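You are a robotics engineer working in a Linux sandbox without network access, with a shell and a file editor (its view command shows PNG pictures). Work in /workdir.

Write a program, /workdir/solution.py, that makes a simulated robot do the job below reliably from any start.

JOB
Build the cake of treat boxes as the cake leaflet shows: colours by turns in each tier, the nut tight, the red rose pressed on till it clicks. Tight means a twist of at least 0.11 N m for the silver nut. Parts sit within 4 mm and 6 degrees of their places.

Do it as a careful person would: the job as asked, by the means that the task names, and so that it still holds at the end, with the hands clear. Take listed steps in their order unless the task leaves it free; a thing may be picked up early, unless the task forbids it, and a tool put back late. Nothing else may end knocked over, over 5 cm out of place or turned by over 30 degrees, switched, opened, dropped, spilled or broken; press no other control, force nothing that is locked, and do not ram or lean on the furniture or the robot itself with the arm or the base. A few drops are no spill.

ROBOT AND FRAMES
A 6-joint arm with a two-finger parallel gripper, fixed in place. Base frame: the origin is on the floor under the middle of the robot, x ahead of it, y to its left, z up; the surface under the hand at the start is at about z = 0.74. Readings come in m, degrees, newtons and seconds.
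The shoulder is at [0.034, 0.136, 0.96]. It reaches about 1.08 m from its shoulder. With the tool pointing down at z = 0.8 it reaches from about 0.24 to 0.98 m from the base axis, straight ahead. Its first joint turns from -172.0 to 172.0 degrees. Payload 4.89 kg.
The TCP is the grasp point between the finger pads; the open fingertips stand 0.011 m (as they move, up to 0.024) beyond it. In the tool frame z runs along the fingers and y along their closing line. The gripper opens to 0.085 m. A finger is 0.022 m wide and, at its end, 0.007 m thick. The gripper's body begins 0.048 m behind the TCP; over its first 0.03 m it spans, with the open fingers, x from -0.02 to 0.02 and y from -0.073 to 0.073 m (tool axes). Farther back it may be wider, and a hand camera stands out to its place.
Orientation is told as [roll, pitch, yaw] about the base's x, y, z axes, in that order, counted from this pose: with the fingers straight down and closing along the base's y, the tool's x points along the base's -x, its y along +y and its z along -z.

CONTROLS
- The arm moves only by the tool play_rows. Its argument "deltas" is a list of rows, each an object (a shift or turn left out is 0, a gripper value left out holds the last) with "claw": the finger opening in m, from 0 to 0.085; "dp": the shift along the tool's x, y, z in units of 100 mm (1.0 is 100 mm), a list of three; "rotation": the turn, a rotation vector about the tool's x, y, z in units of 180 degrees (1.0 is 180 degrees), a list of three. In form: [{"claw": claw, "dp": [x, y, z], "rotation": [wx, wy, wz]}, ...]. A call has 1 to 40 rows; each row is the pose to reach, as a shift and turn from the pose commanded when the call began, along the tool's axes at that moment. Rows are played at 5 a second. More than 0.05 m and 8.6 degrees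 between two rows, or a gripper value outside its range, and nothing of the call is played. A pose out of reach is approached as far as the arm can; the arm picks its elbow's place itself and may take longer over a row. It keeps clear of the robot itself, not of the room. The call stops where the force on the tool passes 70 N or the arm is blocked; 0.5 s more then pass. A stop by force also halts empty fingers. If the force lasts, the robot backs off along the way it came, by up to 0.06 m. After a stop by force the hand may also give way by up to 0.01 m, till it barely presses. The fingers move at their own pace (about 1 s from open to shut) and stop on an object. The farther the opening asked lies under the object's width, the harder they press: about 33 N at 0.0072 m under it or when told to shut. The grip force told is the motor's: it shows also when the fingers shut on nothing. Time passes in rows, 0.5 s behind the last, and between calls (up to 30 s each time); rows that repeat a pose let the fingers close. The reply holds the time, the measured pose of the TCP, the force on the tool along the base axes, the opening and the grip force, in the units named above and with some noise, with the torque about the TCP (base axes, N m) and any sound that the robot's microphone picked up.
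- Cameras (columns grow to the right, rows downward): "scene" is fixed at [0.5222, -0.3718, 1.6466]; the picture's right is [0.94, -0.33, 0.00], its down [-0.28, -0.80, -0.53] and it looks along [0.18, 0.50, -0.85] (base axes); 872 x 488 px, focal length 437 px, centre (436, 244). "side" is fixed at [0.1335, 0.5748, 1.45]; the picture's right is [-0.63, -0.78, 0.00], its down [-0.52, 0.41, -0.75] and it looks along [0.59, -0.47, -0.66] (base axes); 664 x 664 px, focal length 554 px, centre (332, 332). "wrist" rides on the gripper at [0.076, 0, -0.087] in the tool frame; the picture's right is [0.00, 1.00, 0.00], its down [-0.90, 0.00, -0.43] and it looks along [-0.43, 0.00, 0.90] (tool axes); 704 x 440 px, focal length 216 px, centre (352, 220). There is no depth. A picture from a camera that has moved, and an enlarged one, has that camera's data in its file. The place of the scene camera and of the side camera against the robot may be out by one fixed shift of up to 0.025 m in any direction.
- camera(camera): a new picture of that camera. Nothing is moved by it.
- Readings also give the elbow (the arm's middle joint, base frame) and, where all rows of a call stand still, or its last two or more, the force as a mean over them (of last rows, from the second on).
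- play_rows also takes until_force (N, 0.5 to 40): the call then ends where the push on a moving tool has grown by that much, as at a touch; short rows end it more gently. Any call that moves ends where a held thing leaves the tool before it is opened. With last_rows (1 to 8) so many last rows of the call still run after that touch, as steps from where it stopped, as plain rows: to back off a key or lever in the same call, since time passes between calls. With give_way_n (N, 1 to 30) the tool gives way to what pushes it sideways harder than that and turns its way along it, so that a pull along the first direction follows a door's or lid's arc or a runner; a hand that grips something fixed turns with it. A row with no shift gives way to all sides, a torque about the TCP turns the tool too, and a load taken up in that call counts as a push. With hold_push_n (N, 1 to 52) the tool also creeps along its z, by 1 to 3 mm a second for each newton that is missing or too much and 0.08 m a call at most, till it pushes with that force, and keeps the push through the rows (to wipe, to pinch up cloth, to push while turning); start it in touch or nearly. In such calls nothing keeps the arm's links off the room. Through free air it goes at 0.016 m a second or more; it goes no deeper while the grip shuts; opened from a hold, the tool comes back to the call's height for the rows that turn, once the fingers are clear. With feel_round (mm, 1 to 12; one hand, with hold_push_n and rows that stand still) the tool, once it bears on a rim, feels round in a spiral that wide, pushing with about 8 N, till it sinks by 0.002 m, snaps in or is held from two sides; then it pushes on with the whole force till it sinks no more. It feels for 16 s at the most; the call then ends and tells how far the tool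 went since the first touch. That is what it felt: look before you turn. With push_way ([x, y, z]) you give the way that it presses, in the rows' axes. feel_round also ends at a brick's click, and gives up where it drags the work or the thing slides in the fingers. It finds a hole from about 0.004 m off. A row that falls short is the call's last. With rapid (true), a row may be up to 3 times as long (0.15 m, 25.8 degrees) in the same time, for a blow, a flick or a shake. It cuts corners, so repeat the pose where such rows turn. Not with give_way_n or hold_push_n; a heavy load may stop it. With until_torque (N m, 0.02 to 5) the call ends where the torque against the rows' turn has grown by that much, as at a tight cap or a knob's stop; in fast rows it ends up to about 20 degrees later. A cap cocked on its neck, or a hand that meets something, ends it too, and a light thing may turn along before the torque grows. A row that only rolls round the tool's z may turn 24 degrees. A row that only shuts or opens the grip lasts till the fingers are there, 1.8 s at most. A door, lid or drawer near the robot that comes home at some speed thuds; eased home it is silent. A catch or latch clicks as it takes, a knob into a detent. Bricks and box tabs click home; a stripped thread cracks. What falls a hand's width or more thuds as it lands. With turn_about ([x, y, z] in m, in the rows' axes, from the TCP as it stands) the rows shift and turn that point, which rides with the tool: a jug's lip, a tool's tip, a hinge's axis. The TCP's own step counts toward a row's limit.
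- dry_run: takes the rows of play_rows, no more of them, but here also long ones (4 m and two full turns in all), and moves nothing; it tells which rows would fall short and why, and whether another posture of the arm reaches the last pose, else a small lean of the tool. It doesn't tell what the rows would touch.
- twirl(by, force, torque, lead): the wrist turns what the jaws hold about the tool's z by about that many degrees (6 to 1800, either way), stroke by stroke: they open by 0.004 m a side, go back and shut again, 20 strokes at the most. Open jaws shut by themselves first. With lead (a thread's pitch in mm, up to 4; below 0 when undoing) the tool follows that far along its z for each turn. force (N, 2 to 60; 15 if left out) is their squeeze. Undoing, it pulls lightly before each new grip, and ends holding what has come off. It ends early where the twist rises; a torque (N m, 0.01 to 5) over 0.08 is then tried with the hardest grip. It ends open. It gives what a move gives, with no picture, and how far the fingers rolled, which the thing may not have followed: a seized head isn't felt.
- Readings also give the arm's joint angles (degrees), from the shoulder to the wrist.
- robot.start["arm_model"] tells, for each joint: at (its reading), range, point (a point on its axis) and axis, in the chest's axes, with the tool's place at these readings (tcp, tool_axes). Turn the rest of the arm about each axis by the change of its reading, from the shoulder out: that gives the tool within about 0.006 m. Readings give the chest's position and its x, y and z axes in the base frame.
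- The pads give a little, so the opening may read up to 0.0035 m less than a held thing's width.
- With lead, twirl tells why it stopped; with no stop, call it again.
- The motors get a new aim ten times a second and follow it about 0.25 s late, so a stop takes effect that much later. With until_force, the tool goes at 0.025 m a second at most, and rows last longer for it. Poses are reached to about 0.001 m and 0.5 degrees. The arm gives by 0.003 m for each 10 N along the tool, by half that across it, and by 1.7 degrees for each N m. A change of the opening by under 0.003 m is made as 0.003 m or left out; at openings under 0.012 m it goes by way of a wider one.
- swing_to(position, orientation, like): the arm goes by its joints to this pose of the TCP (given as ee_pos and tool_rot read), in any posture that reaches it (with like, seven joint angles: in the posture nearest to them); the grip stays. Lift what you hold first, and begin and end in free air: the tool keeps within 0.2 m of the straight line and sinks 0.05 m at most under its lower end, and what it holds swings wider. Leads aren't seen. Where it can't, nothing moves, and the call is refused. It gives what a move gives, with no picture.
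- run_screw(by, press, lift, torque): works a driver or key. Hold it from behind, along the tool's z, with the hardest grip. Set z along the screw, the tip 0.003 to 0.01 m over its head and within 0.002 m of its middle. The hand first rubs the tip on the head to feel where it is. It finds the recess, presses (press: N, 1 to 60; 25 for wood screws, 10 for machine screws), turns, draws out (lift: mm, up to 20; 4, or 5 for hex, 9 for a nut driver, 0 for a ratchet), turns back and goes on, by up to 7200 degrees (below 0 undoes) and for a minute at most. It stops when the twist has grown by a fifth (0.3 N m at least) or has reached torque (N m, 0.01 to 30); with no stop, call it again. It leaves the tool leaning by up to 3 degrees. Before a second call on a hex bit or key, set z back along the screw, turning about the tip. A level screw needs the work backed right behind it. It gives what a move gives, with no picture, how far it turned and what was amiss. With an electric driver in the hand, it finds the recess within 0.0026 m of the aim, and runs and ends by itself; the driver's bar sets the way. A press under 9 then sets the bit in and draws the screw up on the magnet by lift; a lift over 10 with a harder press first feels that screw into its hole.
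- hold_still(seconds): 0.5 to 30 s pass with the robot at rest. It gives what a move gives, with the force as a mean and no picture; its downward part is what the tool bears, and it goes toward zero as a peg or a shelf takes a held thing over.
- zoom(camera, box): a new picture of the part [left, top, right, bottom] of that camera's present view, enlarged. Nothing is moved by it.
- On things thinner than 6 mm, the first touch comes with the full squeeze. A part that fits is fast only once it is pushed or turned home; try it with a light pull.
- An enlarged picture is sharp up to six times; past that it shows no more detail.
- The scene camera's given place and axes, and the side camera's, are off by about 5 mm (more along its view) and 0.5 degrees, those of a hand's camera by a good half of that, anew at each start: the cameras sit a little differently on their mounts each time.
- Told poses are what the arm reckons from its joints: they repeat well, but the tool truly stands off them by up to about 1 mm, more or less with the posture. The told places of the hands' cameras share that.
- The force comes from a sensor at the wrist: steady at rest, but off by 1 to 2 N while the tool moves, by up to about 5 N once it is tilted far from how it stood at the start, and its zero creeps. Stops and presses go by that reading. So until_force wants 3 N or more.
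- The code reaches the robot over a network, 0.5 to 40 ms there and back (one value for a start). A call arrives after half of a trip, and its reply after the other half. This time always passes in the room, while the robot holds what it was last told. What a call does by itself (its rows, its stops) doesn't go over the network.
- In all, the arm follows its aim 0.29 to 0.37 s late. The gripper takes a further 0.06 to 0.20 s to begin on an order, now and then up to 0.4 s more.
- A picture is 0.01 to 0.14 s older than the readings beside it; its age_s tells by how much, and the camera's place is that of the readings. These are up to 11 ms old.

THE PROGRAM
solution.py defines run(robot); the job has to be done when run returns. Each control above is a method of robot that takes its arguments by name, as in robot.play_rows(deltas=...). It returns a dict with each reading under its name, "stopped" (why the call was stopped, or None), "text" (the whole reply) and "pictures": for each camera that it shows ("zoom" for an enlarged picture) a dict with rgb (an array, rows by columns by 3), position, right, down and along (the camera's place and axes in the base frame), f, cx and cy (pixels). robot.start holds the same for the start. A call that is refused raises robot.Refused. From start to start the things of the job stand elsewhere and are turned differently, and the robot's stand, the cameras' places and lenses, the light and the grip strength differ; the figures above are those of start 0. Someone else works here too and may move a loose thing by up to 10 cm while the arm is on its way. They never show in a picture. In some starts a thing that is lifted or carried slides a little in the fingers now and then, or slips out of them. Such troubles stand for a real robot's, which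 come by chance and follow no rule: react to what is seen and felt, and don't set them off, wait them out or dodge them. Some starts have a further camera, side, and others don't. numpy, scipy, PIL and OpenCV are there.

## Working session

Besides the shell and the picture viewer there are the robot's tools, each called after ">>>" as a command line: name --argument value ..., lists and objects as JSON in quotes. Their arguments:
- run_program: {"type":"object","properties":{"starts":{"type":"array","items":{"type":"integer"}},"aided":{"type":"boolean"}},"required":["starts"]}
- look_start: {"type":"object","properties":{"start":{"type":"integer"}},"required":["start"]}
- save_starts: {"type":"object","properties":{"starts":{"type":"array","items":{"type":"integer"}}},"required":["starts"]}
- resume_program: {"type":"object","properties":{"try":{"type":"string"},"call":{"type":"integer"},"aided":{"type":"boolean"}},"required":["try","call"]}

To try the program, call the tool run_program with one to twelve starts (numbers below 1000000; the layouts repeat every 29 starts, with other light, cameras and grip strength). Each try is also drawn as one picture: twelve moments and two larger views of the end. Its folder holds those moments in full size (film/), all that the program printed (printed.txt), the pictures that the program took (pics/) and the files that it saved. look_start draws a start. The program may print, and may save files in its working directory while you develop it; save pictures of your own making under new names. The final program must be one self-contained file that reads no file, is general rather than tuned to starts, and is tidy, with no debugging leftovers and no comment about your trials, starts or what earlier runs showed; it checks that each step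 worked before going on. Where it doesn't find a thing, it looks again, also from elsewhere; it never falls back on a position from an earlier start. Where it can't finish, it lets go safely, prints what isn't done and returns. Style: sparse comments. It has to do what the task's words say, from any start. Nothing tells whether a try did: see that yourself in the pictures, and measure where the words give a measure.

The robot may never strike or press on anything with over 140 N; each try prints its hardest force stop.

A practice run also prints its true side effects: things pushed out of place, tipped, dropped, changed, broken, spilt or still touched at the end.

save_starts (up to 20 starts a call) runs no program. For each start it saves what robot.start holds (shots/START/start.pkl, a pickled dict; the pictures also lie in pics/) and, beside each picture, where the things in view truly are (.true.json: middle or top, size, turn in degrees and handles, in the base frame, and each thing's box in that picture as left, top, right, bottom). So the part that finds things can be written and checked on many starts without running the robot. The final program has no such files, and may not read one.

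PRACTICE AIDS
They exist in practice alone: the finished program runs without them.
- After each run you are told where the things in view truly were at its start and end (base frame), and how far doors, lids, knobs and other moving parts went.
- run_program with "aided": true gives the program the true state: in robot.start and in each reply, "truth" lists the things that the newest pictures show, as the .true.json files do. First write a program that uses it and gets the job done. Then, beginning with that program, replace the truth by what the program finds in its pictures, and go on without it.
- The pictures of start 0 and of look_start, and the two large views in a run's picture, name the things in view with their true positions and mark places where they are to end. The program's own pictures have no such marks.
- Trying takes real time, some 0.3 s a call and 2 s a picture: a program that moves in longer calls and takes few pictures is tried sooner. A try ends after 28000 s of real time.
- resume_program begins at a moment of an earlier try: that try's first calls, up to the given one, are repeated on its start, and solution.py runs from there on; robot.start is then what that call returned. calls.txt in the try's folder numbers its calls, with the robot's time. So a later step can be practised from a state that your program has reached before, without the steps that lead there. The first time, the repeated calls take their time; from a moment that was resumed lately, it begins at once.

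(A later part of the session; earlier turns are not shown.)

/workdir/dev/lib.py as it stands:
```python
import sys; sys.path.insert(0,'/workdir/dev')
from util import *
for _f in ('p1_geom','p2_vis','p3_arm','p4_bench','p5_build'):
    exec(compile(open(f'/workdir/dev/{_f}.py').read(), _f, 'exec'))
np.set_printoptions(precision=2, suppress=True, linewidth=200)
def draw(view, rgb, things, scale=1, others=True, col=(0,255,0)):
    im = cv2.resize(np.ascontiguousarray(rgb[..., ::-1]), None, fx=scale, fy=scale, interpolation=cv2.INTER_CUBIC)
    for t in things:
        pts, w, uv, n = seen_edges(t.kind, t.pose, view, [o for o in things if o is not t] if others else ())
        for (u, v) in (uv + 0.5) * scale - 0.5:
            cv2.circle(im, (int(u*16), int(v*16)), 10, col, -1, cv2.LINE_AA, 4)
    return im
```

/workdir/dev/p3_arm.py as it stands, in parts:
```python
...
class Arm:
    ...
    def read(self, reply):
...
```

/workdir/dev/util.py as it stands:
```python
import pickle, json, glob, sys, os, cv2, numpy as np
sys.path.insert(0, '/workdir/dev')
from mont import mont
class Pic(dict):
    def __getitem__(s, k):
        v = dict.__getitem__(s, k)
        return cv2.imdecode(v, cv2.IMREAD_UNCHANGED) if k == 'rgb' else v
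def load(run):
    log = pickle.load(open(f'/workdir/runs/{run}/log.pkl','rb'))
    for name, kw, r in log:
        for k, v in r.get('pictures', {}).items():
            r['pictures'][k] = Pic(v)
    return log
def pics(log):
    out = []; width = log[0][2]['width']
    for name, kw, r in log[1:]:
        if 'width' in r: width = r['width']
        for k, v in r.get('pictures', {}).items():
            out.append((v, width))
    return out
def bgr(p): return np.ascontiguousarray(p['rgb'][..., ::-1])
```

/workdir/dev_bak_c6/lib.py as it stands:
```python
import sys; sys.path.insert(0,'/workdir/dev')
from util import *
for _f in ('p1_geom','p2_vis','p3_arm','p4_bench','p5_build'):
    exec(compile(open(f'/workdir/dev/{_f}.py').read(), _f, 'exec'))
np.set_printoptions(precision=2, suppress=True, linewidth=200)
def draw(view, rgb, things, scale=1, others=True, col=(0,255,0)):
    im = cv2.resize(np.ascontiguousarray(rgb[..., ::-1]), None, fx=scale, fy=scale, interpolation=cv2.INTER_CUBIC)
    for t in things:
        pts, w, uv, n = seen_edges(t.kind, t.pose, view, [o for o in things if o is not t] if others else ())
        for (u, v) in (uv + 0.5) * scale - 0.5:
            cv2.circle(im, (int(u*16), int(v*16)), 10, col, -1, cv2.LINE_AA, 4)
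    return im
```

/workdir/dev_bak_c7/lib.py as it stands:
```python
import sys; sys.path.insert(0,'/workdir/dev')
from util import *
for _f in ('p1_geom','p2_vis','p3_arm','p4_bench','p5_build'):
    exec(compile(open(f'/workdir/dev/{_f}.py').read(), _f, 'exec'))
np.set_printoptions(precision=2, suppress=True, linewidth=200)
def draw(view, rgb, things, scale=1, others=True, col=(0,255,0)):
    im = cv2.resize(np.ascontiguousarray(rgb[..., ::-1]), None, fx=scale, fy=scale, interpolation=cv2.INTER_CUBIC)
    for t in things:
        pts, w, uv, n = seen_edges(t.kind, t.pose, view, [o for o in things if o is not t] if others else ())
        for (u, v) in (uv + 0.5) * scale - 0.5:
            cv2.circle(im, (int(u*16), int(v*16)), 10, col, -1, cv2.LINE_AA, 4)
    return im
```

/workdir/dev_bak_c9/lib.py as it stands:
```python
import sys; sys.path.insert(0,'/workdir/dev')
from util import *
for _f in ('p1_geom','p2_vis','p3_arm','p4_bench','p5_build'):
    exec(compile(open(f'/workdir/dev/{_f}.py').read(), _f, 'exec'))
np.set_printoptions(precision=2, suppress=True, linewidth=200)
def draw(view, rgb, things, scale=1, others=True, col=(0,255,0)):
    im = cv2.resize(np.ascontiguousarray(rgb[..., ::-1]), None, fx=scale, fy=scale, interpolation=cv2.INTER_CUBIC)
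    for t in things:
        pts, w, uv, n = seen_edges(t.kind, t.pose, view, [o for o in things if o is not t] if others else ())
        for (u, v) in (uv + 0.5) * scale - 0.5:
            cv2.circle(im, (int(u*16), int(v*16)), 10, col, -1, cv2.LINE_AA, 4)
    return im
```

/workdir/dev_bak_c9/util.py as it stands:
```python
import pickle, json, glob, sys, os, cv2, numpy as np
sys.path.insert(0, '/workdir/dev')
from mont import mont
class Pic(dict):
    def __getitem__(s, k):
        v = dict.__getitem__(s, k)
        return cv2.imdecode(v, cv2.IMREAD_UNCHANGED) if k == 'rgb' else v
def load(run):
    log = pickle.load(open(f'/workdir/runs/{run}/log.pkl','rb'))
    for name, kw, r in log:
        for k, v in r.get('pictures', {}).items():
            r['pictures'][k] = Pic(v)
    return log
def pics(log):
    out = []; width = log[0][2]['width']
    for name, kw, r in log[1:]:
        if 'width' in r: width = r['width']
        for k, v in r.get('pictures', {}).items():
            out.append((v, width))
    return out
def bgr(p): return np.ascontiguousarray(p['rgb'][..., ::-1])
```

>>> run_program --starts '[137,178,26,89,193,50,51,52,53,78]'

```text
start 137: the program ran to its end; ended at 1043 s after 447 calls; force stops 0; side effects: none; picture: runs/045_start137/film.png
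truly, at the start (base frame, m): cake column middle [0.463, 0.131, 0.771], turned -32.0 degrees; small cake plate middle [0.695, -0.246, 0.775], turned -174.0 degrees; large blue wedge box middle [0.746, 0.196, 0.777], turned -85.0 degrees; large pink wedge box middle [0.624, 0.191, 0.777], turned 171.0 degrees; large blue wedge box middle [0.52, 0.193, 0.777], turned -177.0 degrees; large pink wedge box middle [0.728, 0.284, 0.777], turned 176.0 degrees; large blue wedge box middle [0.624, 0.286, 0.777], turned -170.0 degrees; large pink wedge box middle [0.484, 0.314, 0.777], turned -60.0 degrees; large blue wedge box middle [0.783, 0.393, 0.777], turned -148.0 degrees; large pink wedge box middle [0.624, 0.377, 0.777], turned -177.0 degrees; small green wedge box middle [0.59, -0.134, 0.772], turned -173.0 degrees; small cream wedge box middle [0.531, -0.206, 0.772], turned -104.0 degrees; small green wedge box middle [0.59, -0.311, 0.772], turned -177.0 degrees; small cream wedge box middle [0.453, -0.092, 0.772], turned 171.0 degrees; small green wedge box middle [0.446, -0.205, 0.772], turned 105.0 degrees; small cream wedge box middle [0.454, -0.293, 0.772], turned 168.0 degrees
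truly, at the end (base frame, m): cake column middle [0.647, 0.031, 0.797], turned -21.0 degrees; small cake plate middle [0.647, 0.031, 0.844], turned -174.0 degrees; large blue wedge box middle [0.646, 0.077, 0.803], turned 89.0 degrees; large pink wedge box middle [0.68, 0.063, 0.803], turned 45.0 degrees; large blue wedge box middle [0.601, 0.03, 0.803], turned 179.0 degrees; large pink wedge box middle [0.614, -0.002, 0.803], turned -136.0 degrees; large blue wedge box middle [0.646, -0.016, 0.803], turned -90.0 degrees; large pink wedge box middle [0.614, 0.063, 0.803], turned 134.0 degrees; large blue wedge box middle [0.693, 0.03, 0.803], turned 0.0 degrees; large pink wedge box middle [0.68, -0.002, 0.803], turned -45.0 degrees; small green wedge box middle [0.674, 0.046, 0.844], turned 30.0 degrees; small cream wedge box middle [0.621, 0.015, 0.844], turned -151.0 degrees; small green wedge box middle [0.647, 0.0, 0.844], turned -90.0 degrees; small cream wedge box middle [0.647, 0.062, 0.844], turned 89.0 degrees; small green wedge box middle [0.62, 0.047, 0.844], turned 151.0 degrees; small cream wedge box middle [0.673, 0.015, 0.844], turned -31.0 degrees

start 178: the program ran to its end; ended at 855 s after 383 calls; force stops 0; side effects: none; picture: runs/045_start178/film.png
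truly, at the start (base frame, m): cake column middle [0.544, 0.142, 0.771], turned -90.0 degrees; small cake plate middle [0.753, -0.152, 0.775], turned -153.0 degrees; large blue wedge box middle [0.778, 0.243, 0.777], turned -173.0 degrees; large pink wedge box middle [0.614, 0.225, 0.777], turned -160.0 degrees; large blue wedge box middle [0.504, 0.215, 0.777], turned 31.0 degrees; large pink wedge box middle [0.778, 0.334, 0.777], turned 176.0 degrees; large blue wedge box middle [0.674, 0.336, 0.777], turned -170.0 degrees; large pink wedge box middle [0.508, 0.386, 0.777], turned -68.0 degrees; large blue wedge box middle [0.802, 0.43, 0.777], turned 84.0 degrees; large pink wedge box middle [0.647, 0.432, 0.777], turned 149.0 degrees; small green wedge box middle [0.637, -0.094, 0.772], turned 6.0 degrees; small cream wedge box middle [0.64, -0.173, 0.772], turned 171.0 degrees; small green wedge box middle [0.671, -0.276, 0.772], turned 66.0 degrees; small cream wedge box middle [0.549, -0.076, 0.772], turned 20.0 degrees; small green wedge box middle [0.488, -0.191, 0.772], turned 63.0 degrees; small cream wedge box middle [0.499, -0.265, 0.772], turned 120.0 degrees
truly, at the end (base frame, m): cake column middle [0.696, 0.08, 0.797], turned -99.0 degrees; small cake plate middle [0.697, 0.08, 0.844], turned -127.0 degrees; large blue wedge box middle [0.697, 0.126, 0.803], turned 91.0 degrees; large pink wedge box middle [0.729, 0.114, 0.803], turned 45.0 degrees; large blue wedge box middle [0.651, 0.081, 0.803], turned 180.0 degrees; large pink wedge box middle [0.664, 0.113, 0.803], turned 135.0 degrees; large blue wedge box middle [0.696, 0.034, 0.803], turned -90.0 degrees; large pink wedge box middle [0.664, 0.048, 0.803], turned -135.0 degrees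; large blue wedge box middle [0.743, 0.081, 0.803], turned 1.0 degrees; large pink wedge box middle [0.728, 0.048, 0.803], turned -45.0 degrees; small green wedge box middle [0.723, 0.096, 0.844], turned 30.0 degrees; small cream wedge box middle [0.67, 0.065, 0.844], turned -150.0 degrees; small green wedge box middle [0.697, 0.049, 0.844], turned -90.0 degrees; small cream wedge box middle [0.696, 0.111, 0.844], turned 90.0 degrees; small green wedge box middle [0.67, 0.096, 0.844], turned 150.0 degrees; small cream wedge box middle [0.723, 0.065, 0.844], turned -31.0 degrees

start 26: the program ran to its end; ended at 876 s after 392 calls; force stops 0; side effects: none; picture: runs/045_start26/film.png
truly, at the start (base frame, m): cake column middle [0.54, 0.179, 0.771], turned -101.0 degrees; small cake plate middle [0.806, -0.108, 0.775], turned -86.0 degrees; large blue wedge box middle [0.778, 0.243, 0.777], turned -173.0 degrees; large pink wedge box middle [0.674, 0.241, 0.777], turned 171.0 degrees; large blue wedge box middle [0.57, 0.243, 0.777], turned -177.0 degrees; large pink wedge box middle [0.778, 0.334, 0.777], turned 176.0 degrees; large blue wedge box middle [0.674, 0.336, 0.777], turned -170.0 degrees; large pink wedge box middle [0.513, 0.396, 0.777], turned 8.0 degrees; large blue wedge box middle [0.778, 0.425, 0.777], turned 171.0 degrees; large pink wedge box middle [0.674, 0.427, 0.777], turned -177.0 degrees; small green wedge box middle [0.678, -0.056, 0.772], turned 49.0 degrees; small cream wedge box middle [0.632, -0.182, 0.772], turned -116.0 degrees; small green wedge box middle [0.66, -0.283, 0.772], turned -52.0 degrees; small cream wedge box middle [0.534, -0.084, 0.772], turned 127.0 degrees; small green wedge box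 middle [0.555, -0.172, 0.772], turned -170.0 degrees; small cream wedge box middle [0.555, -0.26, 0.772], turned -173.0 degrees
truly, at the end (base frame, m): cake column middle [0.698, 0.08, 0.797], turned -170.0 degrees; small cake plate middle [0.697, 0.08, 0.844], turned -80.0 degrees; large blue wedge box middle [0.698, 0.126, 0.803], turned 90.0 degrees; large pink wedge box middle [0.665, 0.113, 0.803], turned 135.0 degrees; large blue wedge box middle [0.651, 0.081, 0.803], turned 179.0 degrees; large pink wedge box middle [0.73, 0.112, 0.803], turned 45.0 degrees; large blue wedge box middle [0.697, 0.034, 0.803], turned -90.0 degrees; large pink wedge box middle [0.729, 0.047, 0.803], turned -45.0 degrees; large blue wedge box middle [0.743, 0.08, 0.803], turned 0.0 degrees; large pink wedge box middle [0.664, 0.048, 0.803], turned -135.0 degrees; small green wedge box middle [0.724, 0.095, 0.844], turned 30.0 degrees; small cream wedge box middle [0.67, 0.064, 0.844], turned -150.0 degrees; small green wedge box middle [0.696, 0.049, 0.844], turned -91.0 degrees; small cream wedge box middle [0.697, 0.11, 0.844], turned 90.0 degrees; small green wedge box middle [0.671, 0.095, 0.844], turned 150.0 degrees; small cream wedge box middle [0.724, 0.064, 0.844], turned -30.0 degrees

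start 89: the program ran to its end; ended at 954 s after 422 calls; force stops 0; side effects: none; picture: runs/045_start89/film.png
truly, at the start (base frame, m): cake column middle [0.465, 0.115, 0.771], turned -9.0 degrees; small cake plate middle [0.763, -0.225, 0.775], turned 80.0 degrees; large blue wedge box middle [0.728, 0.193, 0.777], turned -173.0 degrees; large pink wedge box middle [0.624, 0.191, 0.777], turned 171.0 degrees; large blue wedge box middle [0.454, 0.185, 0.777], turned 37.0 degrees; large pink wedge box middle [0.728, 0.284, 0.777], turned 176.0 degrees; large blue wedge box middle [0.624, 0.286, 0.777], turned -170.0 degrees; large pink wedge box middle [0.468, 0.29, 0.777], turned 70.0 degrees; large blue wedge box middle [0.769, 0.379, 0.777], turned 109.0 degrees; large pink wedge box middle [0.538, 0.385, 0.777], turned -5.0 degrees; small green wedge box middle [0.634, -0.108, 0.772], turned -71.0 degrees; small cream wedge box middle [0.59, -0.223, 0.772], turned 171.0 degrees; small green wedge box middle [0.629, -0.323, 0.772], turned -89.0 degrees; small cream wedge box middle [0.454, -0.13, 0.772], turned -111.0 degrees; small green wedge box middle [0.505, -0.222, 0.772], turned -170.0 degrees; small cream wedge box middle [0.506, -0.322, 0.772], turned -145.0 degrees
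truly, at the end (base frame, m): cake column middle [0.647, 0.031, 0.797], turned 4.0 degrees; small cake plate middle [0.647, 0.03, 0.844], turned 97.0 degrees; large blue wedge box middle [0.646, 0.077, 0.803], turned 90.0 degrees; large pink wedge box middle [0.68, 0.064, 0.803], turned 45.0 degrees; large blue wedge box middle [0.601, 0.03, 0.803], turned 180.0 degrees; large pink wedge box middle [0.615, 0.063, 0.803], turned 135.0 degrees; large blue wedge box middle [0.647, -0.015, 0.803], turned -90.0 degrees; large pink wedge box middle [0.615, -0.002, 0.803], turned -135.0 degrees; large blue wedge box middle [0.693, 0.032, 0.803], turned 0.0 degrees; large pink wedge box middle [0.68, -0.001, 0.803], turned -45.0 degrees; small green wedge box middle [0.673, 0.047, 0.844], turned 30.0 degrees; small cream wedge box middle [0.62, 0.015, 0.844], turned -150.0 degrees; small green wedge box middle [0.647, -0.001, 0.844], turned -90.0 degrees; small cream wedge box middle [0.646, 0.062, 0.844], turned 90.0 degrees; small green wedge box middle [0.619, 0.046, 0.844], turned 150.0 degrees; small cream wedge box middle [0.674, 0.015, 0.844], turned -31.0 degrees

start 193: the program ran to its end; ended at 862 s after 379 calls; force stops 0; side effects: none; picture: runs/045_start193/film.png
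truly, at the start (base frame, m): cake column middle [0.49, 0.231, 0.771], turned 172.0 degrees; small cake plate middle [0.722, -0.137, 0.775], turned 101.0 degrees; large blue wedge box middle [0.728, 0.293, 0.777], turned -173.0 degrees; large pink wedge box middle [0.624, 0.291, 0.777], turned 171.0 degrees; large blue wedge box middle [0.458, 0.332, 0.777], turned -34.0 degrees; large pink wedge box middle [0.728, 0.383, 0.777], turned 176.0 degrees; large blue wedge box middle [0.624, 0.385, 0.777], turned -170.0 degrees; large pink wedge box middle [0.471, 0.447, 0.777], turned -145.0 degrees; large blue wedge box middle [0.776, 0.479, 0.777], turned -133.0 degrees; large pink wedge box middle [0.624, 0.476, 0.777], turned -177.0 degrees; small green wedge box middle [0.639, -0.007, 0.772], turned 157.0 degrees; small cream wedge box middle [0.59, -0.124, 0.772], turned 171.0 degrees; small green wedge box middle [0.613, -0.215, 0.772], turned -168.0 degrees; small cream wedge box middle [0.541, -0.036, 0.772], turned 51.0 degrees; small green wedge box middle [0.448, -0.104, 0.772], turned 112.0 degrees; small cream wedge box middle [0.466, -0.192, 0.772], turned -133.0 degrees
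truly, at the end (base frame, m): cake column middle [0.647, 0.13, 0.797], turned 153.0 degrees; small cake plate middle [0.647, 0.129, 0.844], turned 123.0 degrees; large blue wedge box middle [0.648, 0.176, 0.803], turned 90.0 degrees; large pink wedge box middle [0.681, 0.162, 0.803], turned 45.0 degrees; large blue wedge box middle [0.601, 0.13, 0.803], turned 179.0 degrees; large pink wedge box middle [0.615, 0.162, 0.803], turned 134.0 degrees; large blue wedge box middle [0.647, 0.083, 0.803], turned -90.0 degrees; large pink wedge box middle [0.614, 0.097, 0.803], turned -135.0 degrees; large blue wedge box middle [0.693, 0.13, 0.803], turned 0.0 degrees; large pink wedge box middle [0.68, 0.097, 0.803], turned -45.0 degrees; small green wedge box middle [0.674, 0.145, 0.844], turned 30.0 degrees; small cream wedge box middle [0.62, 0.114, 0.844], turned -150.0 degrees; small green wedge box middle [0.647, 0.098, 0.844], turned -90.0 degrees; small cream wedge box middle [0.647, 0.16, 0.844], turned 89.0 degrees; small green wedge box middle [0.621, 0.145, 0.844], turned 151.0 degrees; small cream wedge box middle [0.673, 0.114, 0.844], turned -30.0 degrees

start 50: the program ran to its end; ended at 889 s after 397 calls; force stops 0; side effects: none; picture: runs/045_start50/film.png
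truly, at the start (base frame, m): cake column middle [0.463, 0.131, 0.771], turned -32.0 degrees; small cake plate middle [0.695, -0.246, 0.775], turned -174.0 degrees; large blue wedge box middle [0.746, 0.196, 0.777], turned -85.0 degrees; large pink wedge box middle [0.624, 0.191, 0.777], turned 171.0 degrees; large blue wedge box middle [0.52, 0.193, 0.777], turned -177.0 degrees; large pink wedge box middle [0.728, 0.284, 0.777], turned 176.0 degrees; large blue wedge box middle [0.624, 0.286, 0.777], turned -170.0 degrees; large pink wedge box middle [0.484, 0.314, 0.777], turned -60.0 degrees; large blue wedge box middle [0.783, 0.393, 0.777], turned -148.0 degrees; large pink wedge box middle [0.624, 0.377, 0.777], turned -177.0 degrees; small green wedge box middle [0.59, -0.134, 0.772], turned -173.0 degrees; small cream wedge box middle [0.531, -0.206, 0.772], turned -104.0 degrees; small green wedge box middle [0.59, -0.311, 0.772], turned -177.0 degrees; small cream wedge box middle [0.453, -0.092, 0.772], turned 171.0 degrees; small green wedge box middle [0.446, -0.205, 0.772], turned 105.0 degrees; small cream wedge box middle [0.454, -0.293, 0.772], turned 168.0 degrees
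truly, at the end (base frame, m): cake column middle [0.648, 0.03, 0.797], turned -102.0 degrees; small cake plate middle [0.647, 0.03, 0.844], turned -160.0 degrees; large blue wedge box middle [0.647, 0.076, 0.803], turned 90.0 degrees; large pink wedge box middle [0.68, 0.063, 0.803], turned 44.0 degrees; large blue wedge box middle [0.602, 0.031, 0.803], turned 180.0 degrees; large pink wedge box middle [0.615, -0.002, 0.803], turned -135.0 degrees; large blue wedge box middle [0.647, -0.016, 0.803], turned -90.0 degrees; large pink wedge box middle [0.615, 0.063, 0.803], turned 135.0 degrees; large blue wedge box middle [0.693, 0.031, 0.803], turned 0.0 degrees; large pink wedge box middle [0.679, -0.003, 0.803], turned -45.0 degrees; small green wedge box middle [0.673, 0.046, 0.844], turned 30.0 degrees; small cream wedge box middle [0.621, 0.014, 0.844], turned -150.0 degrees; small green wedge box middle [0.648, -0.002, 0.844], turned -90.0 degrees; small cream wedge box middle [0.647, 0.061, 0.844], turned 89.0 degrees; small green wedge box middle [0.62, 0.045, 0.844], turned 150.0 degrees; small cream wedge box middle [0.674, 0.014, 0.844], turned -31.0 degrees

start 51: the program ran to its end; ended at 944 s after 410 calls; force stops 0; side effects: none; picture: runs/045_start51/film.png
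truly, at the start (base frame, m): cake column middle [0.438, 0.297, 0.771], turned -85.0 degrees; small cake plate middle [0.704, -0.052, 0.775], turned -90.0 degrees; large blue wedge box middle [0.728, 0.293, 0.777], turned -173.0 degrees; large pink wedge box middle [0.624, 0.291, 0.777], turned 171.0 degrees; large blue wedge box middle [0.52, 0.293, 0.777], turned -177.0 degrees; large pink wedge box middle [0.728, 0.384, 0.777], turned 176.0 degrees; large blue wedge box middle [0.624, 0.386, 0.777], turned -170.0 degrees; large pink wedge box middle [0.472, 0.431, 0.777], turned 33.0 degrees; large blue wedge box middle [0.728, 0.475, 0.777], turned 171.0 degrees; large pink wedge box middle [0.607, 0.477, 0.777], turned 166.0 degrees; small green wedge box middle [0.562, -0.049, 0.772], turned -68.0 degrees; small cream wedge box middle [0.59, -0.123, 0.772], turned 171.0 degrees; small green wedge box middle [0.619, -0.245, 0.772], turned 75.0 degrees; small cream wedge box middle [0.415, -0.09, 0.766], turned 46.0 degrees; small green wedge box middle [0.515, -0.138, 0.772], turned 55.0 degrees; small cream wedge box middle [0.509, -0.225, 0.772], turned 11.0 degrees
truly, at the end (base frame, m): cake column middle [0.647, 0.13, 0.797], turned -105.0 degrees; small cake plate middle [0.647, 0.13, 0.844], turned -75.0 degrees; large blue wedge box middle [0.647, 0.177, 0.803], turned 89.0 degrees; large pink wedge box middle [0.679, 0.163, 0.803], turned 45.0 degrees; large blue wedge box middle [0.601, 0.13, 0.803], turned 180.0 degrees; large pink wedge box middle [0.615, 0.163, 0.803], turned 135.0 degrees; large blue wedge box middle [0.646, 0.084, 0.803], turned -90.0 degrees; large pink wedge box middle [0.614, 0.098, 0.803], turned -136.0 degrees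; large blue wedge box middle [0.693, 0.13, 0.803], turned 0.0 degrees; large pink wedge box middle [0.679, 0.097, 0.803], turned -45.0 degrees; small green wedge box middle [0.674, 0.146, 0.844], turned 30.0 degrees; small cream wedge box middle [0.648, 0.161, 0.844], turned 90.0 degrees; small green wedge box middle [0.647, 0.099, 0.844], turned -91.0 degrees; small cream wedge box middle [0.674, 0.114, 0.844], turned -31.0 degrees; small green wedge box middle [0.62, 0.145, 0.844], turned 149.0 degrees; small cream wedge box middle [0.62, 0.114, 0.844], turned -151.0 degrees

start 52: the program ran to its end; ended at 889 s after 382 calls; force stops 0; side effects: none; picture: runs/045_start52/film.png
truly, at the start (base frame, m): cake column middle [0.586, 0.26, 0.771], turned -92.0 degrees; small cake plate middle [0.754, -0.152, 0.775], turned -90.0 degrees; large blue wedge box middle [0.778, 0.193, 0.777], turned -173.0 degrees; large pink wedge box middle [0.674, 0.191, 0.777], turned 171.0 degrees; large blue wedge box middle [0.51, 0.208, 0.777], turned -14.0 degrees; large pink wedge box middle [0.778, 0.283, 0.777], turned 176.0 degrees; large blue wedge box middle [0.674, 0.285, 0.777], turned -170.0 degrees; large pink wedge box middle [0.527, 0.358, 0.777], turned -86.0 degrees; large blue wedge box middle [0.778, 0.375, 0.777], turned 171.0 degrees; large pink wedge box middle [0.674, 0.376, 0.777], turned -177.0 degrees; small green wedge box middle [0.64, -0.135, 0.772], turned -173.0 degrees; small cream wedge box middle [0.64, -0.224, 0.772], turned 171.0 degrees; small green wedge box middle [0.712, -0.305, 0.772], turned 65.0 degrees; small cream wedge box middle [0.558, -0.089, 0.772], turned -131.0 degrees; small green wedge box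 middle [0.485, -0.267, 0.772], turned 30.0 degrees; small cream wedge box middle [0.615, -0.306, 0.772], turned 118.0 degrees
truly, at the end (base frame, m): cake column middle [0.697, 0.03, 0.797], turned -108.0 degrees; small cake plate middle [0.697, 0.03, 0.844], turned -82.0 degrees; large blue wedge box middle [0.697, 0.076, 0.803], turned 89.0 degrees; large pink wedge box middle [0.729, 0.063, 0.803], turned 45.0 degrees; large blue wedge box middle [0.651, 0.03, 0.803], turned 179.0 degrees; large pink wedge box middle [0.664, 0.063, 0.803], turned 135.0 degrees; large blue wedge box middle [0.697, -0.016, 0.803], turned -91.0 degrees; large pink wedge box middle [0.664, -0.002, 0.803], turned -135.0 degrees; large blue wedge box middle [0.743, 0.03, 0.803], turned 0.0 degrees; large pink wedge box middle [0.73, -0.002, 0.803], turned -45.0 degrees; small green wedge box middle [0.724, 0.045, 0.844], turned 29.0 degrees; small cream wedge box middle [0.67, 0.014, 0.844], turned -150.0 degrees; small green wedge box middle [0.697, 0.0, 0.844], turned -90.0 degrees; small cream wedge box middle [0.698, 0.061, 0.844], turned 90.0 degrees; small green wedge box middle [0.67, 0.046, 0.844], turned 150.0 degrees; small cream wedge box middle [0.724, 0.015, 0.844], turned -31.0 degrees

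start 53: the program ran to its end; ended at 861 s after 378 calls; force stops 0; side effects: none; picture: runs/045_start53/film.png
truly, at the start (base frame, m): cake column middle [0.479, 0.014, 0.771], turned 158.0 degrees; small cake plate middle [0.726, -0.36, 0.775], turned -157.0 degrees; large blue wedge box middle [0.765, 0.086, 0.777], turned -23.0 degrees; large pink wedge box middle [0.624, 0.091, 0.777], turned 171.0 degrees; large blue wedge box middle [0.48, 0.082, 0.777], turned -158.0 degrees; large pink wedge box middle [0.728, 0.183, 0.777], turned 176.0 degrees; large blue wedge box middle [0.624, 0.185, 0.777], turned -170.0 degrees; large pink wedge box middle [0.516, 0.174, 0.777], turned 3.0 degrees; large blue wedge box middle [0.728, 0.275, 0.777], turned 171.0 degrees; large pink wedge box middle [0.574, 0.281, 0.777], turned -146.0 degrees; small green wedge box middle [0.59, -0.235, 0.772], turned -173.0 degrees; small cream wedge box middle [0.608, -0.34, 0.772], turned -65.0 degrees; small green wedge box middle [0.59, -0.411, 0.772], turned -177.0 degrees; small cream wedge box middle [0.512, -0.268, 0.772], turned -24.0 degrees; small green wedge box middle [0.428, -0.303, 0.771], turned 122.0 degrees; small cream wedge box middle [0.483, -0.386, 0.772], turned -93.0 degrees
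truly, at the end (base frame, m): cake column middle [0.647, -0.07, 0.797], turned -169.0 degrees; small cake plate middle [0.647, -0.07, 0.844], turned -133.0 degrees; large blue wedge box middle [0.647, -0.024, 0.803], turned 90.0 degrees; large pink wedge box middle [0.679, -0.037, 0.803], turned 45.0 degrees; large blue wedge box middle [0.601, -0.07, 0.803], turned 180.0 degrees; large pink wedge box middle [0.615, -0.103, 0.803], turned -135.0 degrees; large blue wedge box middle [0.647, -0.116, 0.803], turned -90.0 degrees; large pink wedge box middle [0.615, -0.038, 0.803], turned 134.0 degrees; large blue wedge box middle [0.693, -0.07, 0.803], turned 0.0 degrees; large pink wedge box middle [0.679, -0.103, 0.803], turned -45.0 degrees; small green wedge box middle [0.673, -0.054, 0.844], turned 30.0 degrees; small cream wedge box middle [0.62, -0.085, 0.844], turned -151.0 degrees; small green wedge box middle [0.619, -0.055, 0.844], turned 150.0 degrees; small cream wedge box middle [0.646, -0.038, 0.844], turned 91.0 degrees; small green wedge box middle [0.647, -0.1, 0.844], turned -91.0 degrees; small cream wedge box middle [0.673, -0.085, 0.844], turned -31.0 degrees

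start 78: the program ran to its end; ended at 1024 s after 447 calls; force stops 0; side effects: none; picture: runs/045_start78/film.png
truly, at the start (base frame, m): cake column middle [0.529, 0.104, 0.771], turned -159.0 degrees; small cake plate middle [0.799, -0.149, 0.775], turned 101.0 degrees; large blue wedge box middle [0.887, 0.181, 0.757], turned 74.0 degrees; large pink wedge box middle [0.676, 0.174, 0.777], turned -90.0 degrees; large blue wedge box middle [0.54, 0.19, 0.777], turned 73.0 degrees; large pink wedge box middle [0.778, 0.283, 0.777], turned 176.0 degrees; large blue wedge box middle [0.674, 0.285, 0.777], turned -170.0 degrees; large pink wedge box middle [0.525, 0.314, 0.777], turned 31.0 degrees; large blue wedge box middle [0.778, 0.375, 0.777], turned 171.0 degrees; large pink wedge box middle [0.674, 0.376, 0.777], turned -177.0 degrees; small green wedge box middle [0.602, -0.125, 0.772], turned 98.0 degrees; small cream wedge box middle [0.684, -0.226, 0.772], turned 65.0 degrees; small green wedge box middle [0.688, -0.296, 0.772], turned 108.0 degrees; small cream wedge box middle [0.509, -0.14, 0.772], turned -72.0 degrees; small green wedge box middle [0.515, -0.232, 0.772], turned -159.0 degrees; small cream wedge box middle [0.533, -0.32, 0.772], turned 92.0 degrees
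truly, at the end (base frame, m): cake column middle [0.697, 0.03, 0.797], turned -170.0 degrees; small cake plate middle [0.697, 0.03, 0.844], turned 122.0 degrees; large blue wedge box middle [0.743, 0.029, 0.803], turned 0.0 degrees; large pink wedge box middle [0.729, 0.062, 0.803], turned 45.0 degrees; large blue wedge box middle [0.697, 0.076, 0.803], turned 90.0 degrees; large pink wedge box middle [0.664, 0.063, 0.803], turned 135.0 degrees; large blue wedge box middle [0.651, 0.03, 0.803], turned 180.0 degrees; large pink wedge box middle [0.729, -0.002, 0.803], turned -45.0 degrees; large blue wedge box middle [0.696, -0.015, 0.803], turned -90.0 degrees; large pink wedge box middle [0.664, -0.002, 0.803], turned -135.0 degrees; small green wedge box middle [0.724, 0.046, 0.844], turned 29.0 degrees; small cream wedge box middle [0.67, 0.016, 0.844], turned -150.0 degrees; small green wedge box middle [0.697, 0.0, 0.844], turned -90.0 degrees; small cream wedge box middle [0.697, 0.062, 0.844], turned 90.0 degrees; small green wedge box middle [0.671, 0.046, 0.844], turned 150.0 degrees; small cream wedge box middle [0.724, 0.015, 0.844], turned -31.0 degrees
```

```bash
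cd /workdir; cat dev/sum.py; python3 dev/sum.py 045 200
```

```text
import sys,re,glob
for d in sorted(glob.glob(f'/workdir/runs/{sys.argv[1]}*'),key=lambda s:int(s.split('start')[-1])):
    print('==',d.split('/')[-1]); W=int(sys.argv[2]) if len(sys.argv)>2 else 200
    rests=[]; tw=[]
    for l in open(d+'/out.txt'):
        l=l.rstrip()
        if ' spot ' in l:
            m=re.search(r'spot (\w+) (-?[\d.]+)',l)
            if m[1]=='False' and float(m[2])>=0.7: continue
            l=l[:l.find('>')+1]
        if 'gripped True' in l or ' seen ' in l or ' survey ' in l or 'twirl None' in l or 'twist at the wrist rose' in l or 'STOPPED play_rows stopped in row' in l and 'torque grew' in l or 'SOUND snap' in l: continue
        if ' inspect ' in l:
            v=[float(x) for x in re.findall(r'-?\d+\.\d*',l.split('inspect')[1])]
            if max(map(abs,v[:3]))<2.5 and max(map(abs,v[3:6]))<4 and v[6]>0.72: continue
        if ' down ' in l and 'Trying' not in l and float(l.split('down ')[1].split()[0])<2: continue
        if ' check ' in l:
            s=float(re.search(r' s (-?[\d.]+)>',l)[1]); mf=float(l.split('misfit')[1])
            if (s>0.55 and mf<2) or s<0.12: continue
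        if ' stand ' in l and 'Trying' not in l:
            v=[float(x) for x in re.findall(r'-?\d+\.\d*',l.split('stand')[1])]
            if max(map(abs,v[:2]))<1: continue
        if ' twist ' in l and 'idle' in l: tw.append(l.split()[3]); continue
        if ' collar ' in l: continue
        if 'rests at' in l: rests.append(round(float(l.split('rests at ')[1].split()[0]),1)); continue
        if 'doubtful' in l: l=l[:l.index('doubtful')]
        if ' tight ' in l and 'torque grew' in l: continue
        print(l[:W])
    print('rests',rests,'twists',*tw)
== 045_start26
[18 26s] mount [ 0.3  -0.28  0.65]
[22 36s] leaflet 1.00 [94.  0.  0.] 4.0
[47 121s] spot False 0.01 [<large pink box [651.7 244.8 749.9] yaw 171 tilt 0 s 0.34>
[84 182s] spot False 0.21 [<large pink box [664.  192.3 756.9] yaw -144 tilt 19 s 0.21>
[86 186s] spot True 0.26 [<large pink box [690.  212.2 796.7] yaw -25 tilt 73 s 0.26>
[373 841s] nut <silver nut [697.   80.6 867.9] yaw 1 tilt 0 s 0.83> [0.85 1.02]
The nut is tight at 0.18 N m.
[389 870s] pressed 20 snap [ 0.2 -0.2 -1.1] [-5.7  1.4  0.7]
The cake is built.
[392 876s] end, cpu 72
rests [25.1, 67.7, 124.4, 136.1] twists 0.09 0.07 0.05 0.08 0.13 0.13 0.15 0.18 0.22
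== 045_start50
[18 24s] mount [0.06 0.05 0.4 ]
[22 34s] leaflet 1.00 [54.  0.  0.] 8.0
[320 600s] spot True 0.88 [<silver nut [435.3  11.5 745.8] yaw 178 tilt 49 s 0.88>
[324 610s] gripped False 0.0237 [-0.2 -0.6  0.4] lean 4
[326 612s] set aside <silver nut [468.7   4.1 749.9] yaw 120 tilt 0 s 1.00>
[378 854s] nut <silver nut [647.7  31.5 868. ] yaw 0 tilt 0 s 0.85> [0.85 1.02]
The nut is tight at 0.17 N m.
[394 882s] pressed 20 snap [ 0.3  0.7 -1.8] [ 0.  -0.2  0. ]
The cake is built.
[397 888s] end, cpu 78
rests [25.6, 67.6, 124.4, 137.5] twists 0.05 0.05 0.09 0.11 0.15 0.14 0.16 0.21
== 045_start51
[18 25s] mount [ 0.23 -0.14  0.5 ]
[22 35s] leaflet 0.92 [54.  0.  0.] 2.0
[123 246s] inspect [ 0.02 -0.02  0.47] [ 0.54 -0.35 -4.75] 0.92
[242 467s] check 90 <small cream box [647.7 170.2 821.6] yaw 89 tilt 0 s 0.85> misfit 2.1
[282 536s] spot False 0.04 [<small green box [ 621.1 -236.8  749.9] yaw 75 tilt 0 s 0.39>
[284 539s] spot False 0.04 [<small green box [ 621.1 -236.9  749.9] yaw 77 tilt 0 s 0.04>
[308 580s] spot True 0.90 [<small cream box [430.2 -87.7 748. ] yaw 43 tilt 28 s 0.90>
[312 593s] gripped False 0.014 [ 0.2 -1.   0. ] lean 7
[314 595s] set aside <small cream box [487.7 -97.  749.8] yaw 30 tilt 0 s 1.00>
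[390 902s] nut <silver nut [646.8 130.  868.3] yaw -0 tilt 0 s 0.88> [0.87 1.02]
The nut is tight at 0.18 N m.
[406 933s] pressed 20  [ 0.1  0.  -4.8] [ 0.9 -0.1 15.3]
[407 937s] pressed 28 snap [ 0.5 -0.1 -7.7] [ 0.1 -0.9 34.3]
The cake is built.
[410 944s] end, cpu 134
rests [25.7, 67.9, 124.5, 137.4] twists 0.08 0.12 0.13 0.17 0.17 0.12 0.04 0.13 0.21
== 045_start52
[18 25s] mount [ 0.22 -0.19  0.53]
[22 35s] leaflet 1.00 [68.  0.  0.] 5.0
[71 162s] inspect [-0.19 -0.3   0.05] [ 0.11 -0.1  -4.75] 0.93
[271 520s] inspect [0.38 0.   0.7 ] [-0.01 -1.04  5.24] 0.92
[363 853s] nut <silver nut [697.2  30.8 868.8] yaw -1 tilt 0 s 0.88> [0.85 1.02]
The nut is tight at 0.19 N m.
[379 883s] pressed 20 snap [ 0.7  0.1 -1.6] [ 0.6 -0.6  0.6]
The cake is built.
[382 889s] end, cpu 60
rests [25.5, 67.9, 124.6, 135.3] twists 0.11 0.11 0.18 0.21 0.18
== 045_start53
[18 24s] mount [ 0.24 -0.02  0.62]
[22 34s] leaflet 0.87 [78.  0.  0.] -4.0
[279 518s] spot True 0.91 [<small green box [ 431.1 -297.   748.2] yaw 124 tilt 21 s 0.94>
[359 826s] nut <silver nut [646.4 -70.1 868.5] yaw 0 tilt 0 s 0.90> [0.88 1.02]
The nut is tight at 0.19 N m.
[375 855s] pressed 20 snap [ 0.  -0.3 -1.2] [0.2 0.1 1.3]
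The cake is built.
[378 861s] end, cpu 106
rests [25.0, 67.8, 124.1, 135.9] twists 0.09 0.14 0.16 0.19 0.21
== 045_start78
[18 24s] mount [ 0.1  -0.4   0.66]
[22 33s] leaflet 0.84 [86.  0.  0.] -2.0
[45 111s] spot False 0.64 [<large pink box [674.9 151.8 749.7] yaw -90 tilt 0 s 0.64>
[47 116s] spot True 0.77 [<large pink box [674.9 152.  749.3] yaw -90 tilt 0 s 0.77>
[118 237s] spot False 0.01 [<large pink box [542.8 325.6 749.7] yaw 31 tilt 0 s 0.33>
[155 307s] spot False 0.01 [<large pink box [543.1 324.8 749.8] yaw 29 tilt 0 s 0.01>
[179 350s] spot True 0.85 [<large blue box [865.6 208.9 763.8] yaw 96 tilt 90 s 0.85>
[183 364s] gripped False 0.0396 [ 0.6 -0.2 -1. ] lean 8
[185 366s] set aside <large blue box [796.8 203.4 775.4] yaw -0 tilt 90 s 1.00>
[195 387s] spot True 0.67 [<large blue box [797.4 202.6 772.9] yaw -2 tilt 89 s 0.67>
[199 403s] gripped False 0.0172 [-1.8  1.5  0.2] lean 17
[201 405s] set aside <large blue box [776.8 163.4 766. ] yaw -90 tilt 30 s 1.00>
[408 949s] nut <silver nut [696.1  30.2 867.6] yaw 0 tilt 0 s 0.88> [0.87 1.02]
The nut is tight at 0.23 N m.
[412 959s] spot True 0.95 [<red rose [466.4  61.7 753.8] yaw 176 tilt 88 s 0.95>
[416 969s] gripped False 0.0313 [ 0.7  0.  -1.2] lean 20
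[418 971s] set aside <red rose [516.8  63.4 750.6] yaw 90 tilt 0 s 1.00>
[444 1018s] pressed 20 snap [-0.1  0.  -1.1] [-0.3  0.3  1.2]
The cake is built.
[447 1024s] end, cpu 81
rests [25.1, 67.5, 124.5, 136.1] twists 0.06 0.05 0.10 0.10 0.13 0.14 0.22 0.22 0.25
== 045_start89
[18 24s] mount [ 0.07 -0.25  0.6 ]
[22 34s] leaflet 0.94 [56.  0.  0.] -2.0
[75 167s] inspect [-0.46 -0.54  0.54] [-0.23  0.31 -4.79] 0.91
[75 167s] down 4.2 [0.4 0.8 0. ]
[142 275s] STOPPED play_rows stopped in row 6: the held thing left the tool; the commanded pose is now the measured one [0.6024, 0.2821, 0.8345] 0.0108
Trying again: the large blue box does not come along.
[157 313s] hunt 0 [<large blue box [601.5 281.5 749.8] yaw -175 tilt 0 s 0.97>] []
[213 418s] check 360 <large blue box [716.2  32.6 775.8] yaw 0 tilt 0 s 0.87> misfit 2.0
[347 660s] spot True 0.80 [<silver nut [433.2 -20.9 746.3] yaw 174 tilt 43 s 0.80>
[351 670s] gripped False 0.0232 [-0.4  0.8  0.1] lean 2
[353 672s] set aside <silver nut [468.7 -76.2 749.9] yaw 150 tilt 0 s 1.00>
[403 918s] nut <silver nut [647.7  31.  869. ] yaw 0 tilt 0 s 0.90> [0.82 1.02]
The nut is tight at 0.17 N m.
[419 948s] pressed 20 snap [ 0.  -0.1 -1.2] [0.5 0.3 1.5]
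The cake is built.
[422 954s] end, cpu 81
rests [25.9, 68.2, 124.4, 136.4] twists 0.12 0.11 0.17 0.16 0.06 0.17
== 045_start137
[18 25s] mount [ 2.02 -0.3   1.34]
[22 35s] leaflet 1.00 [54.  0.  0.] 8.0
[177 352s] inspect [3.83 1.38 0.26] [ 1.63 -4.83  3.27] 0.89
[192 381s] spot False 0.02 [<small plate [ 695.2 -245.7  749.2] yaw 19 tilt 0 s 0.25>
[194 383s] spot False 0.01 [<small plate [ 694.  -246.   749.4] yaw 20 tilt 0 s 0.01>
[205 402s] STOPPED play_rows stopped in row 14: the held thing left the tool; the commanded pose is now the measured one [0.5933, 0.0264, 0.9609] 0.0099
Trying again: the arm was stopped: stopped in row 14: the held thing left the tool; the commanded pose is now the measured one.
[220 437s] hunt 0 [<small plate [551.3   5.  792.6] yaw -76 tilt 53 s 0.70>] []
[224 475s] spot True 0.76 [<small plate [551.3   4.9 792.9] yaw -162 tilt 53 s 0.79>
[228 486s] gripped False 0.0177 [ 1.1 -0.4 -0.7] lean 29
[230 488s] set aside <small plate [528.2 163.5 749.3] yaw -150 tilt 0 s 1.00>
[282 586s] inspect [ 0.23 -0.21  0.42] [-0.18 -0.74 -5.68] 0.84
[301 620s] inspect [-0.68 -0.    1.07] [-0.04  0.17  7.46] 0.8
[368 742s] spot True 0.91 [<silver nut [434.9  11.1 747. ] yaw 180 tilt 50 s 0.91>
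[372 751s] gripped False 0.0237 [0.1 0.2 0.1] lean 5
[374 753s] set aside <silver nut [468.2   3.5 749.3] yaw 120 tilt 0 s 1.00>
[428 1007s] nut <silver nut [647.2  30.4 868. ] yaw 0 tilt 0 s 0.84> [0.82 1.02]
The nut is tight at 0.17 N m.
[444 1036s] pressed 20 snap [ 0.3 -0.5 -4.5] [-1.6 -0.2 17.1]
The cake is built.
[447 1043s] end, cpu 116
rests [25.9, 68.1, 124.4, 136.2] twists 0.08 0.11 0.13 0.15 0.14 0.09 0.06 0.04 0.15 0.20
== 045_start178
[18 24s] mount [1.19 0.06 1.  ]
[22 33s] leaflet 0.80 [74.  0.  0.] -2.0
[60 135s] check 45 <large pink box [744.9 129.2 774.2] yaw 45 tilt 0 s 0.88> misfit 2.1
[181 335s] check 360 <large blue box [764.6  81.2 774.7] yaw 1 tilt 0 s 0.93> misfit 2.2
[363 816s] nut <silver nut [695.7  79.9 866.5] yaw 1 tilt 0 s 0.88> [0.86 1.02]
The nut is tight at 0.18 N m.
[379 845s] pressed 20  [ 0.1 -0.1 -4.8] [ 0.9  0.6 12.9]
[380 849s] pressed 28 snap [  0.6   0.  -12.7] [-1.   0.1 21. ]
The cake is built.
[383 855s] end, cpu 58
rests [24.6, 67.1, 123.4, 137.3] twists 0.09 0.09 0.08 0.02 0.11 0.16 0.14 0.19 0.20
== 045_start193
[18 24s] mount [ 0.12 -0.19  0.48]
[22 35s] leaflet 1.00 [92.  0.  0.] 7.0
[63 148s] spot False 0.15 [<large blue box [725.2 299.5 775. ] yaw -8 tilt 90 s 0.15>
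[220 431s] inspect [0.13 0.05 0.51] [ 0.01 -0.8   6.01] 0.86
[360 827s] nut <silver nut [646.6 129.6 867.6] yaw -0 tilt 0 s 0.87> [0.81 1.02]
The nut is tight at 0.18 N m.
[376 856s] pressed 20 snap [-0.1 -0.2 -1.2] [-0.3  0.1 -0.4]
The cake is built.
[379 862s] end, cpu 63
rests [25.4, 67.5, 124.2, 135.8] twists 0.11 0.13 0.18 0.16 0.21
```

```bash
cd /workdir && export OMP_NUM_THREADS=1 OPENBLAS_NUM_THREADS=1 && cat > dev/t_tw2.py <<'EOF'
exec(open('/workdir/dev/lib.py').read())
for run in sys.argv[1:]:
    log=load(run)
    m=np.array([r['moment'][2] for n,k,r in log[20:200] if 'moment' in r])
    print(run,'free moment z: mean %.3f std %.3f'%(m.mean(),m.std()))
    i0=[i for i,(n,k,r) in enumerate(log) if n=='twirl'][-1]
    for i in range(i0,i0+18):
        n,k,r=log[i]
        if 'moment' in r: print('  ',i,n,'yaw',r['tool_rot'][2],'z',r['ee_pos'][2],'w',r['width'],'F',r['contact_force'],'M',r['moment'],'grip',r['gripper_force'], (r.get('stopped') or '')[:100])
EOF
python3 dev/t_tw2.py 045_start137 045_start89 045_start51; cat runs/045_start137/printed.txt
```

```text
045_start137 free moment z: mean 0.004 std 0.020
   408 twirl yaw -15.2 z 0.8951 w 0.0357 F [-0.2, 0.1, 0.0] M [-0.03, -0.01, -0.02] grip 0.1 the twist at the wrist rose to the torque asked for
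   409 play_rows yaw -10.2 z 0.8957 w 0.0357 F [0.0, 0.3, -0.3] M [-0.06, 0.01, -0.01] grip 0.0 
   410 play_rows yaw -10.2 z 0.8958 w 0.0237 F [-0.1, 0.2, 0.2] M [-0.01, -0.01, -0.01] grip 27.1 
   411 play_rows yaw -10.2 z 0.8958 w 0.0237 F [-1.2, 0.4, 4.6] M [0.02, -0.02, 0.01] grip 26.5 
   412 play_rows yaw -14.3 z 0.8958 w 0.0237 F [-1.3, 0.5, 4.5] M [-0.12, 0.01, 0.07] grip 27.1 
   413 play_rows yaw -17.9 z 0.8958 w 0.0237 F [-1.0, 0.4, 4.7] M [0.01, 0.03, 0.1] grip 26.4 
   414 play_rows yaw -21.9 z 0.8958 w 0.0237 F [-1.1, 0.1, 5.1] M [0.04, 0.03, 0.12] grip 26.7 
   415 play_rows yaw -25.7 z 0.8958 w 0.0237 F [-0.8, 0.4, 4.5] M [-0.03, 0.07, 0.14] grip 26.7 
   416 play_rows yaw -29.8 z 0.8955 w 0.0237 F [-0.9, 0.5, 3.8] M [-0.05, 0.04, 0.13] grip 27.0 
   417 play_rows yaw -34.0 z 0.8953 w 0.0237 F [-0.7, 0.3, 3.6] M [-0.08, -0.01, 0.08] grip 26.6 
   418 play_rows yaw -38.0 z 0.8951 w 0.0237 F [0.6, -0.3, 3.7] M [-0.07, 0.04, 0.05] grip 26.8 
   419 play_rows yaw -42.1 z 0.895 w 0.0231 F [0.0, -0.2, 2.8] M [-0.02, 0.03, 0.03] grip 26.7 
   420 play_rows yaw -46.0 z 0.8948 w 0.0228 F [-0.3, -0.3, 2.7] M [0.0, 0.01, 0.14] grip 26.6 
   421 play_rows yaw -50.0 z 0.8948 w 0.0231 F [-0.1, 0.2, 2.7] M [-0.08, 0.04, 0.19] grip 26.9 
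   422 play_rows yaw -50.0 z 0.8937 w 0.0351 F [0.1, 0.2, 0.0] M [-0.06, 0.03, -0.01] grip 0.1 
   423 play_rows yaw -10.5 z 0.8955 w 0.0351 F [0.2, 0.3, 0.2] M [-0.07, 0.04, -0.03] grip 0.1 
   424 play_rows yaw -10.1 z 0.9313 w 0.0351 F [0.0, 0.0, -0.6] M [-0.04, 0.03, -0.02] grip 0.0 
   425 play_rows yaw -80.1 z 0.9702 w 0.0852 F [0.0, 1.2, -0.1] M [-0.21, 0.02, -0.04] grip 0.1 
045_start89 free moment z: mean 0.026 std 0.016
   387 twirl yaw -20.4 z 0.8954 w 0.0351 F [0.0, 0.9, 0.6] M [-0.11, 0.0, 0.02] grip 0.1 the twist at the wrist rose to the torque asked for
   388 play_rows yaw -9.8 z 0.8964 w 0.0351 F [0.1, 0.3, 0.2] M [-0.02, 0.02, 0.01] grip 0.1 
   389 play_rows yaw -9.8 z 0.8965 w 0.0237 F [0.0, -0.2, 0.4] M [-0.03, 0.01, 0.02] grip 34.0 
   390 play_rows yaw -9.8 z 0.8965 w 0.0237 F [-0.8, 0.2, 4.6] M [-0.02, 0.07, 0.02] grip 33.7 
   391 play_rows yaw -13.8 z 0.8965 w 0.0237 F [-1.0, 0.6, 4.6] M [-0.18, 0.04, 0.13] grip 34.3 
   392 play_rows yaw -17.6 z 0.8965 w 0.0237 F [-0.6, 1.3, 5.5] M [-0.09, 0.07, 0.12] grip 33.9 
   393 play_rows yaw -21.7 z 0.8964 w 0.0237 F [0.1, 0.8, 4.7] M [-0.16, 0.21, 0.18] grip 33.9 
   394 play_rows yaw -25.6 z 0.8963 w 0.0237 F [0.0, 0.3, 4.2] M [-0.08, 0.11, 0.17] grip 34.4 
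   395 play_rows yaw -29.6 z 0.8962 w 0.0232 F [-0.1, 0.3, 4.1] M [-0.09, 0.06, 0.07] grip 32.9 
   396 play_rows yaw -33.7 z 0.8961 w 0.0232 F [-0.6, 0.9, 4.1] M [-0.16, 0.08, 0.18] grip 33.5 
   397 play_rows yaw -33.8 z 0.8961 w 0.036 F [0.7, 0.7, 0.0] M [-0.08, 0.11, 0.03] grip 0.0 
   398 play_rows yaw -9.9 z 0.8948 w 0.036 F [0.7, 0.4, 0.5] M [-0.06, 0.12, 0.05] grip 0.0 
   399 play_rows yaw -9.9 z 0.9316 w 0.036 F [0.4, 0.2, 0.0] M [-0.03, 0.08, 0.03] grip 0.0 
   400 play_rows yaw -80.0 z 0.971 w 0.0853 F [0.5, 0.7, -0.1] M [-0.09, 0.06, -0.01] grip 0.1 
   402 play_rows yaw 79.9 z 0.9707 w 0.0853 F [-0.5, 0.2, 0.3] M [-0.04, -0.03, 0.01] grip 0.1 
   404 play_rows yaw -13.3 z 0.8752 w 0.0428 F [0.4, 0.8, -0.2] M [-0.11, 0.06, 0.03] grip 0.0 
045_start51 free moment z: mean 0.006 std 0.020
   371 twirl yaw -16.6 z 0.8962 w 0.0364 F [-0.9, -0.4, 0.3] M [0.07, -0.13, 0.0] grip 0.0 the twist at the wrist rose to the torque asked for
   372 play_rows yaw -0.3 z 0.8963 w 0.0364 F [-0.8, -0.4, 0.4] M [0.06, -0.12, 0.0] grip 0.1 
   373 play_rows yaw -0.3 z 0.8964 w 0.0237 F [-1.2, -0.1, 0.5] M [0.05, -0.16, -0.01] grip 27.4 
   374 play_rows yaw -0.3 z 0.8964 w 0.0237 F [-2.2, -0.2, 4.9] M [0.04, -0.14, 0.0] grip 27.3 
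   375 play_rows yaw -4.1 z 0.8964 w 0.0237 F [-0.9, -0.5, 4.4] M [0.07, 0.04, 0.08] grip 28.0 
   376 play_rows yaw -8.3 z 0.8964 w 0.0237 F [-1.2, -0.3, 5.3] M [0.05, 0.03, 0.12] grip 27.9 
   377 play_rows yaw -12.1 z 0.8964 w 0.0237 F [-1.2, -0.1, 5.1] M [-0.04, 0.0, 0.13] grip 27.5 
   378 play_rows yaw -16.0 z 0.8964 w 0.0237 F [-1.7, -0.6, 5.4] M [0.11, -0.06, 0.17] grip 28.0 
   379 play_rows yaw -19.8 z 0.8963 w 0.0237 F [-0.9, -0.7, 5.2] M [0.08, -0.03, 0.17] grip 27.9 
   380 play_rows yaw -24.1 z 0.8961 w 0.0237 F [-1.8, 0.3, 5.2] M [-0.01, -0.06, 0.12] grip 27.4 
   381 play_rows yaw -28.1 z 0.8959 w 0.0231 F [-1.0, -0.8, 4.7] M [0.1, -0.1, 0.04] grip 27.4 
   382 play_rows yaw -31.9 z 0.8958 w 0.0231 F [-0.5, 0.1, 3.7] M [0.19, -0.16, 0.13] grip 27.6 
   383 play_rows yaw -35.8 z 0.8957 w 0.0229 F [-0.1, -0.7, 3.0] M [0.1, -0.05, 0.21] grip 27.8 
   384 play_rows yaw -36.3 z 0.8945 w 0.0351 F [-0.6, -1.0, 0.7] M [0.15, -0.08, 0.01] grip 0.0 
   385 play_rows yaw -0.2 z 0.8958 w 0.0351 F [-0.1, -0.3, 0.5] M [0.05, 0.01, -0.01] grip 0.2 
   386 play_rows yaw -0.3 z 0.9317 w 0.0351 F [-0.5, -0.4, 0.6] M [0.06, -0.08, -0.01] grip 0.0 
   387 play_rows yaw -80.1 z 0.9712 w 0.0853 F [-0.9, -0.8, 1.3] M [0.14, -0.12, 0.03] grip 0.1 
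```

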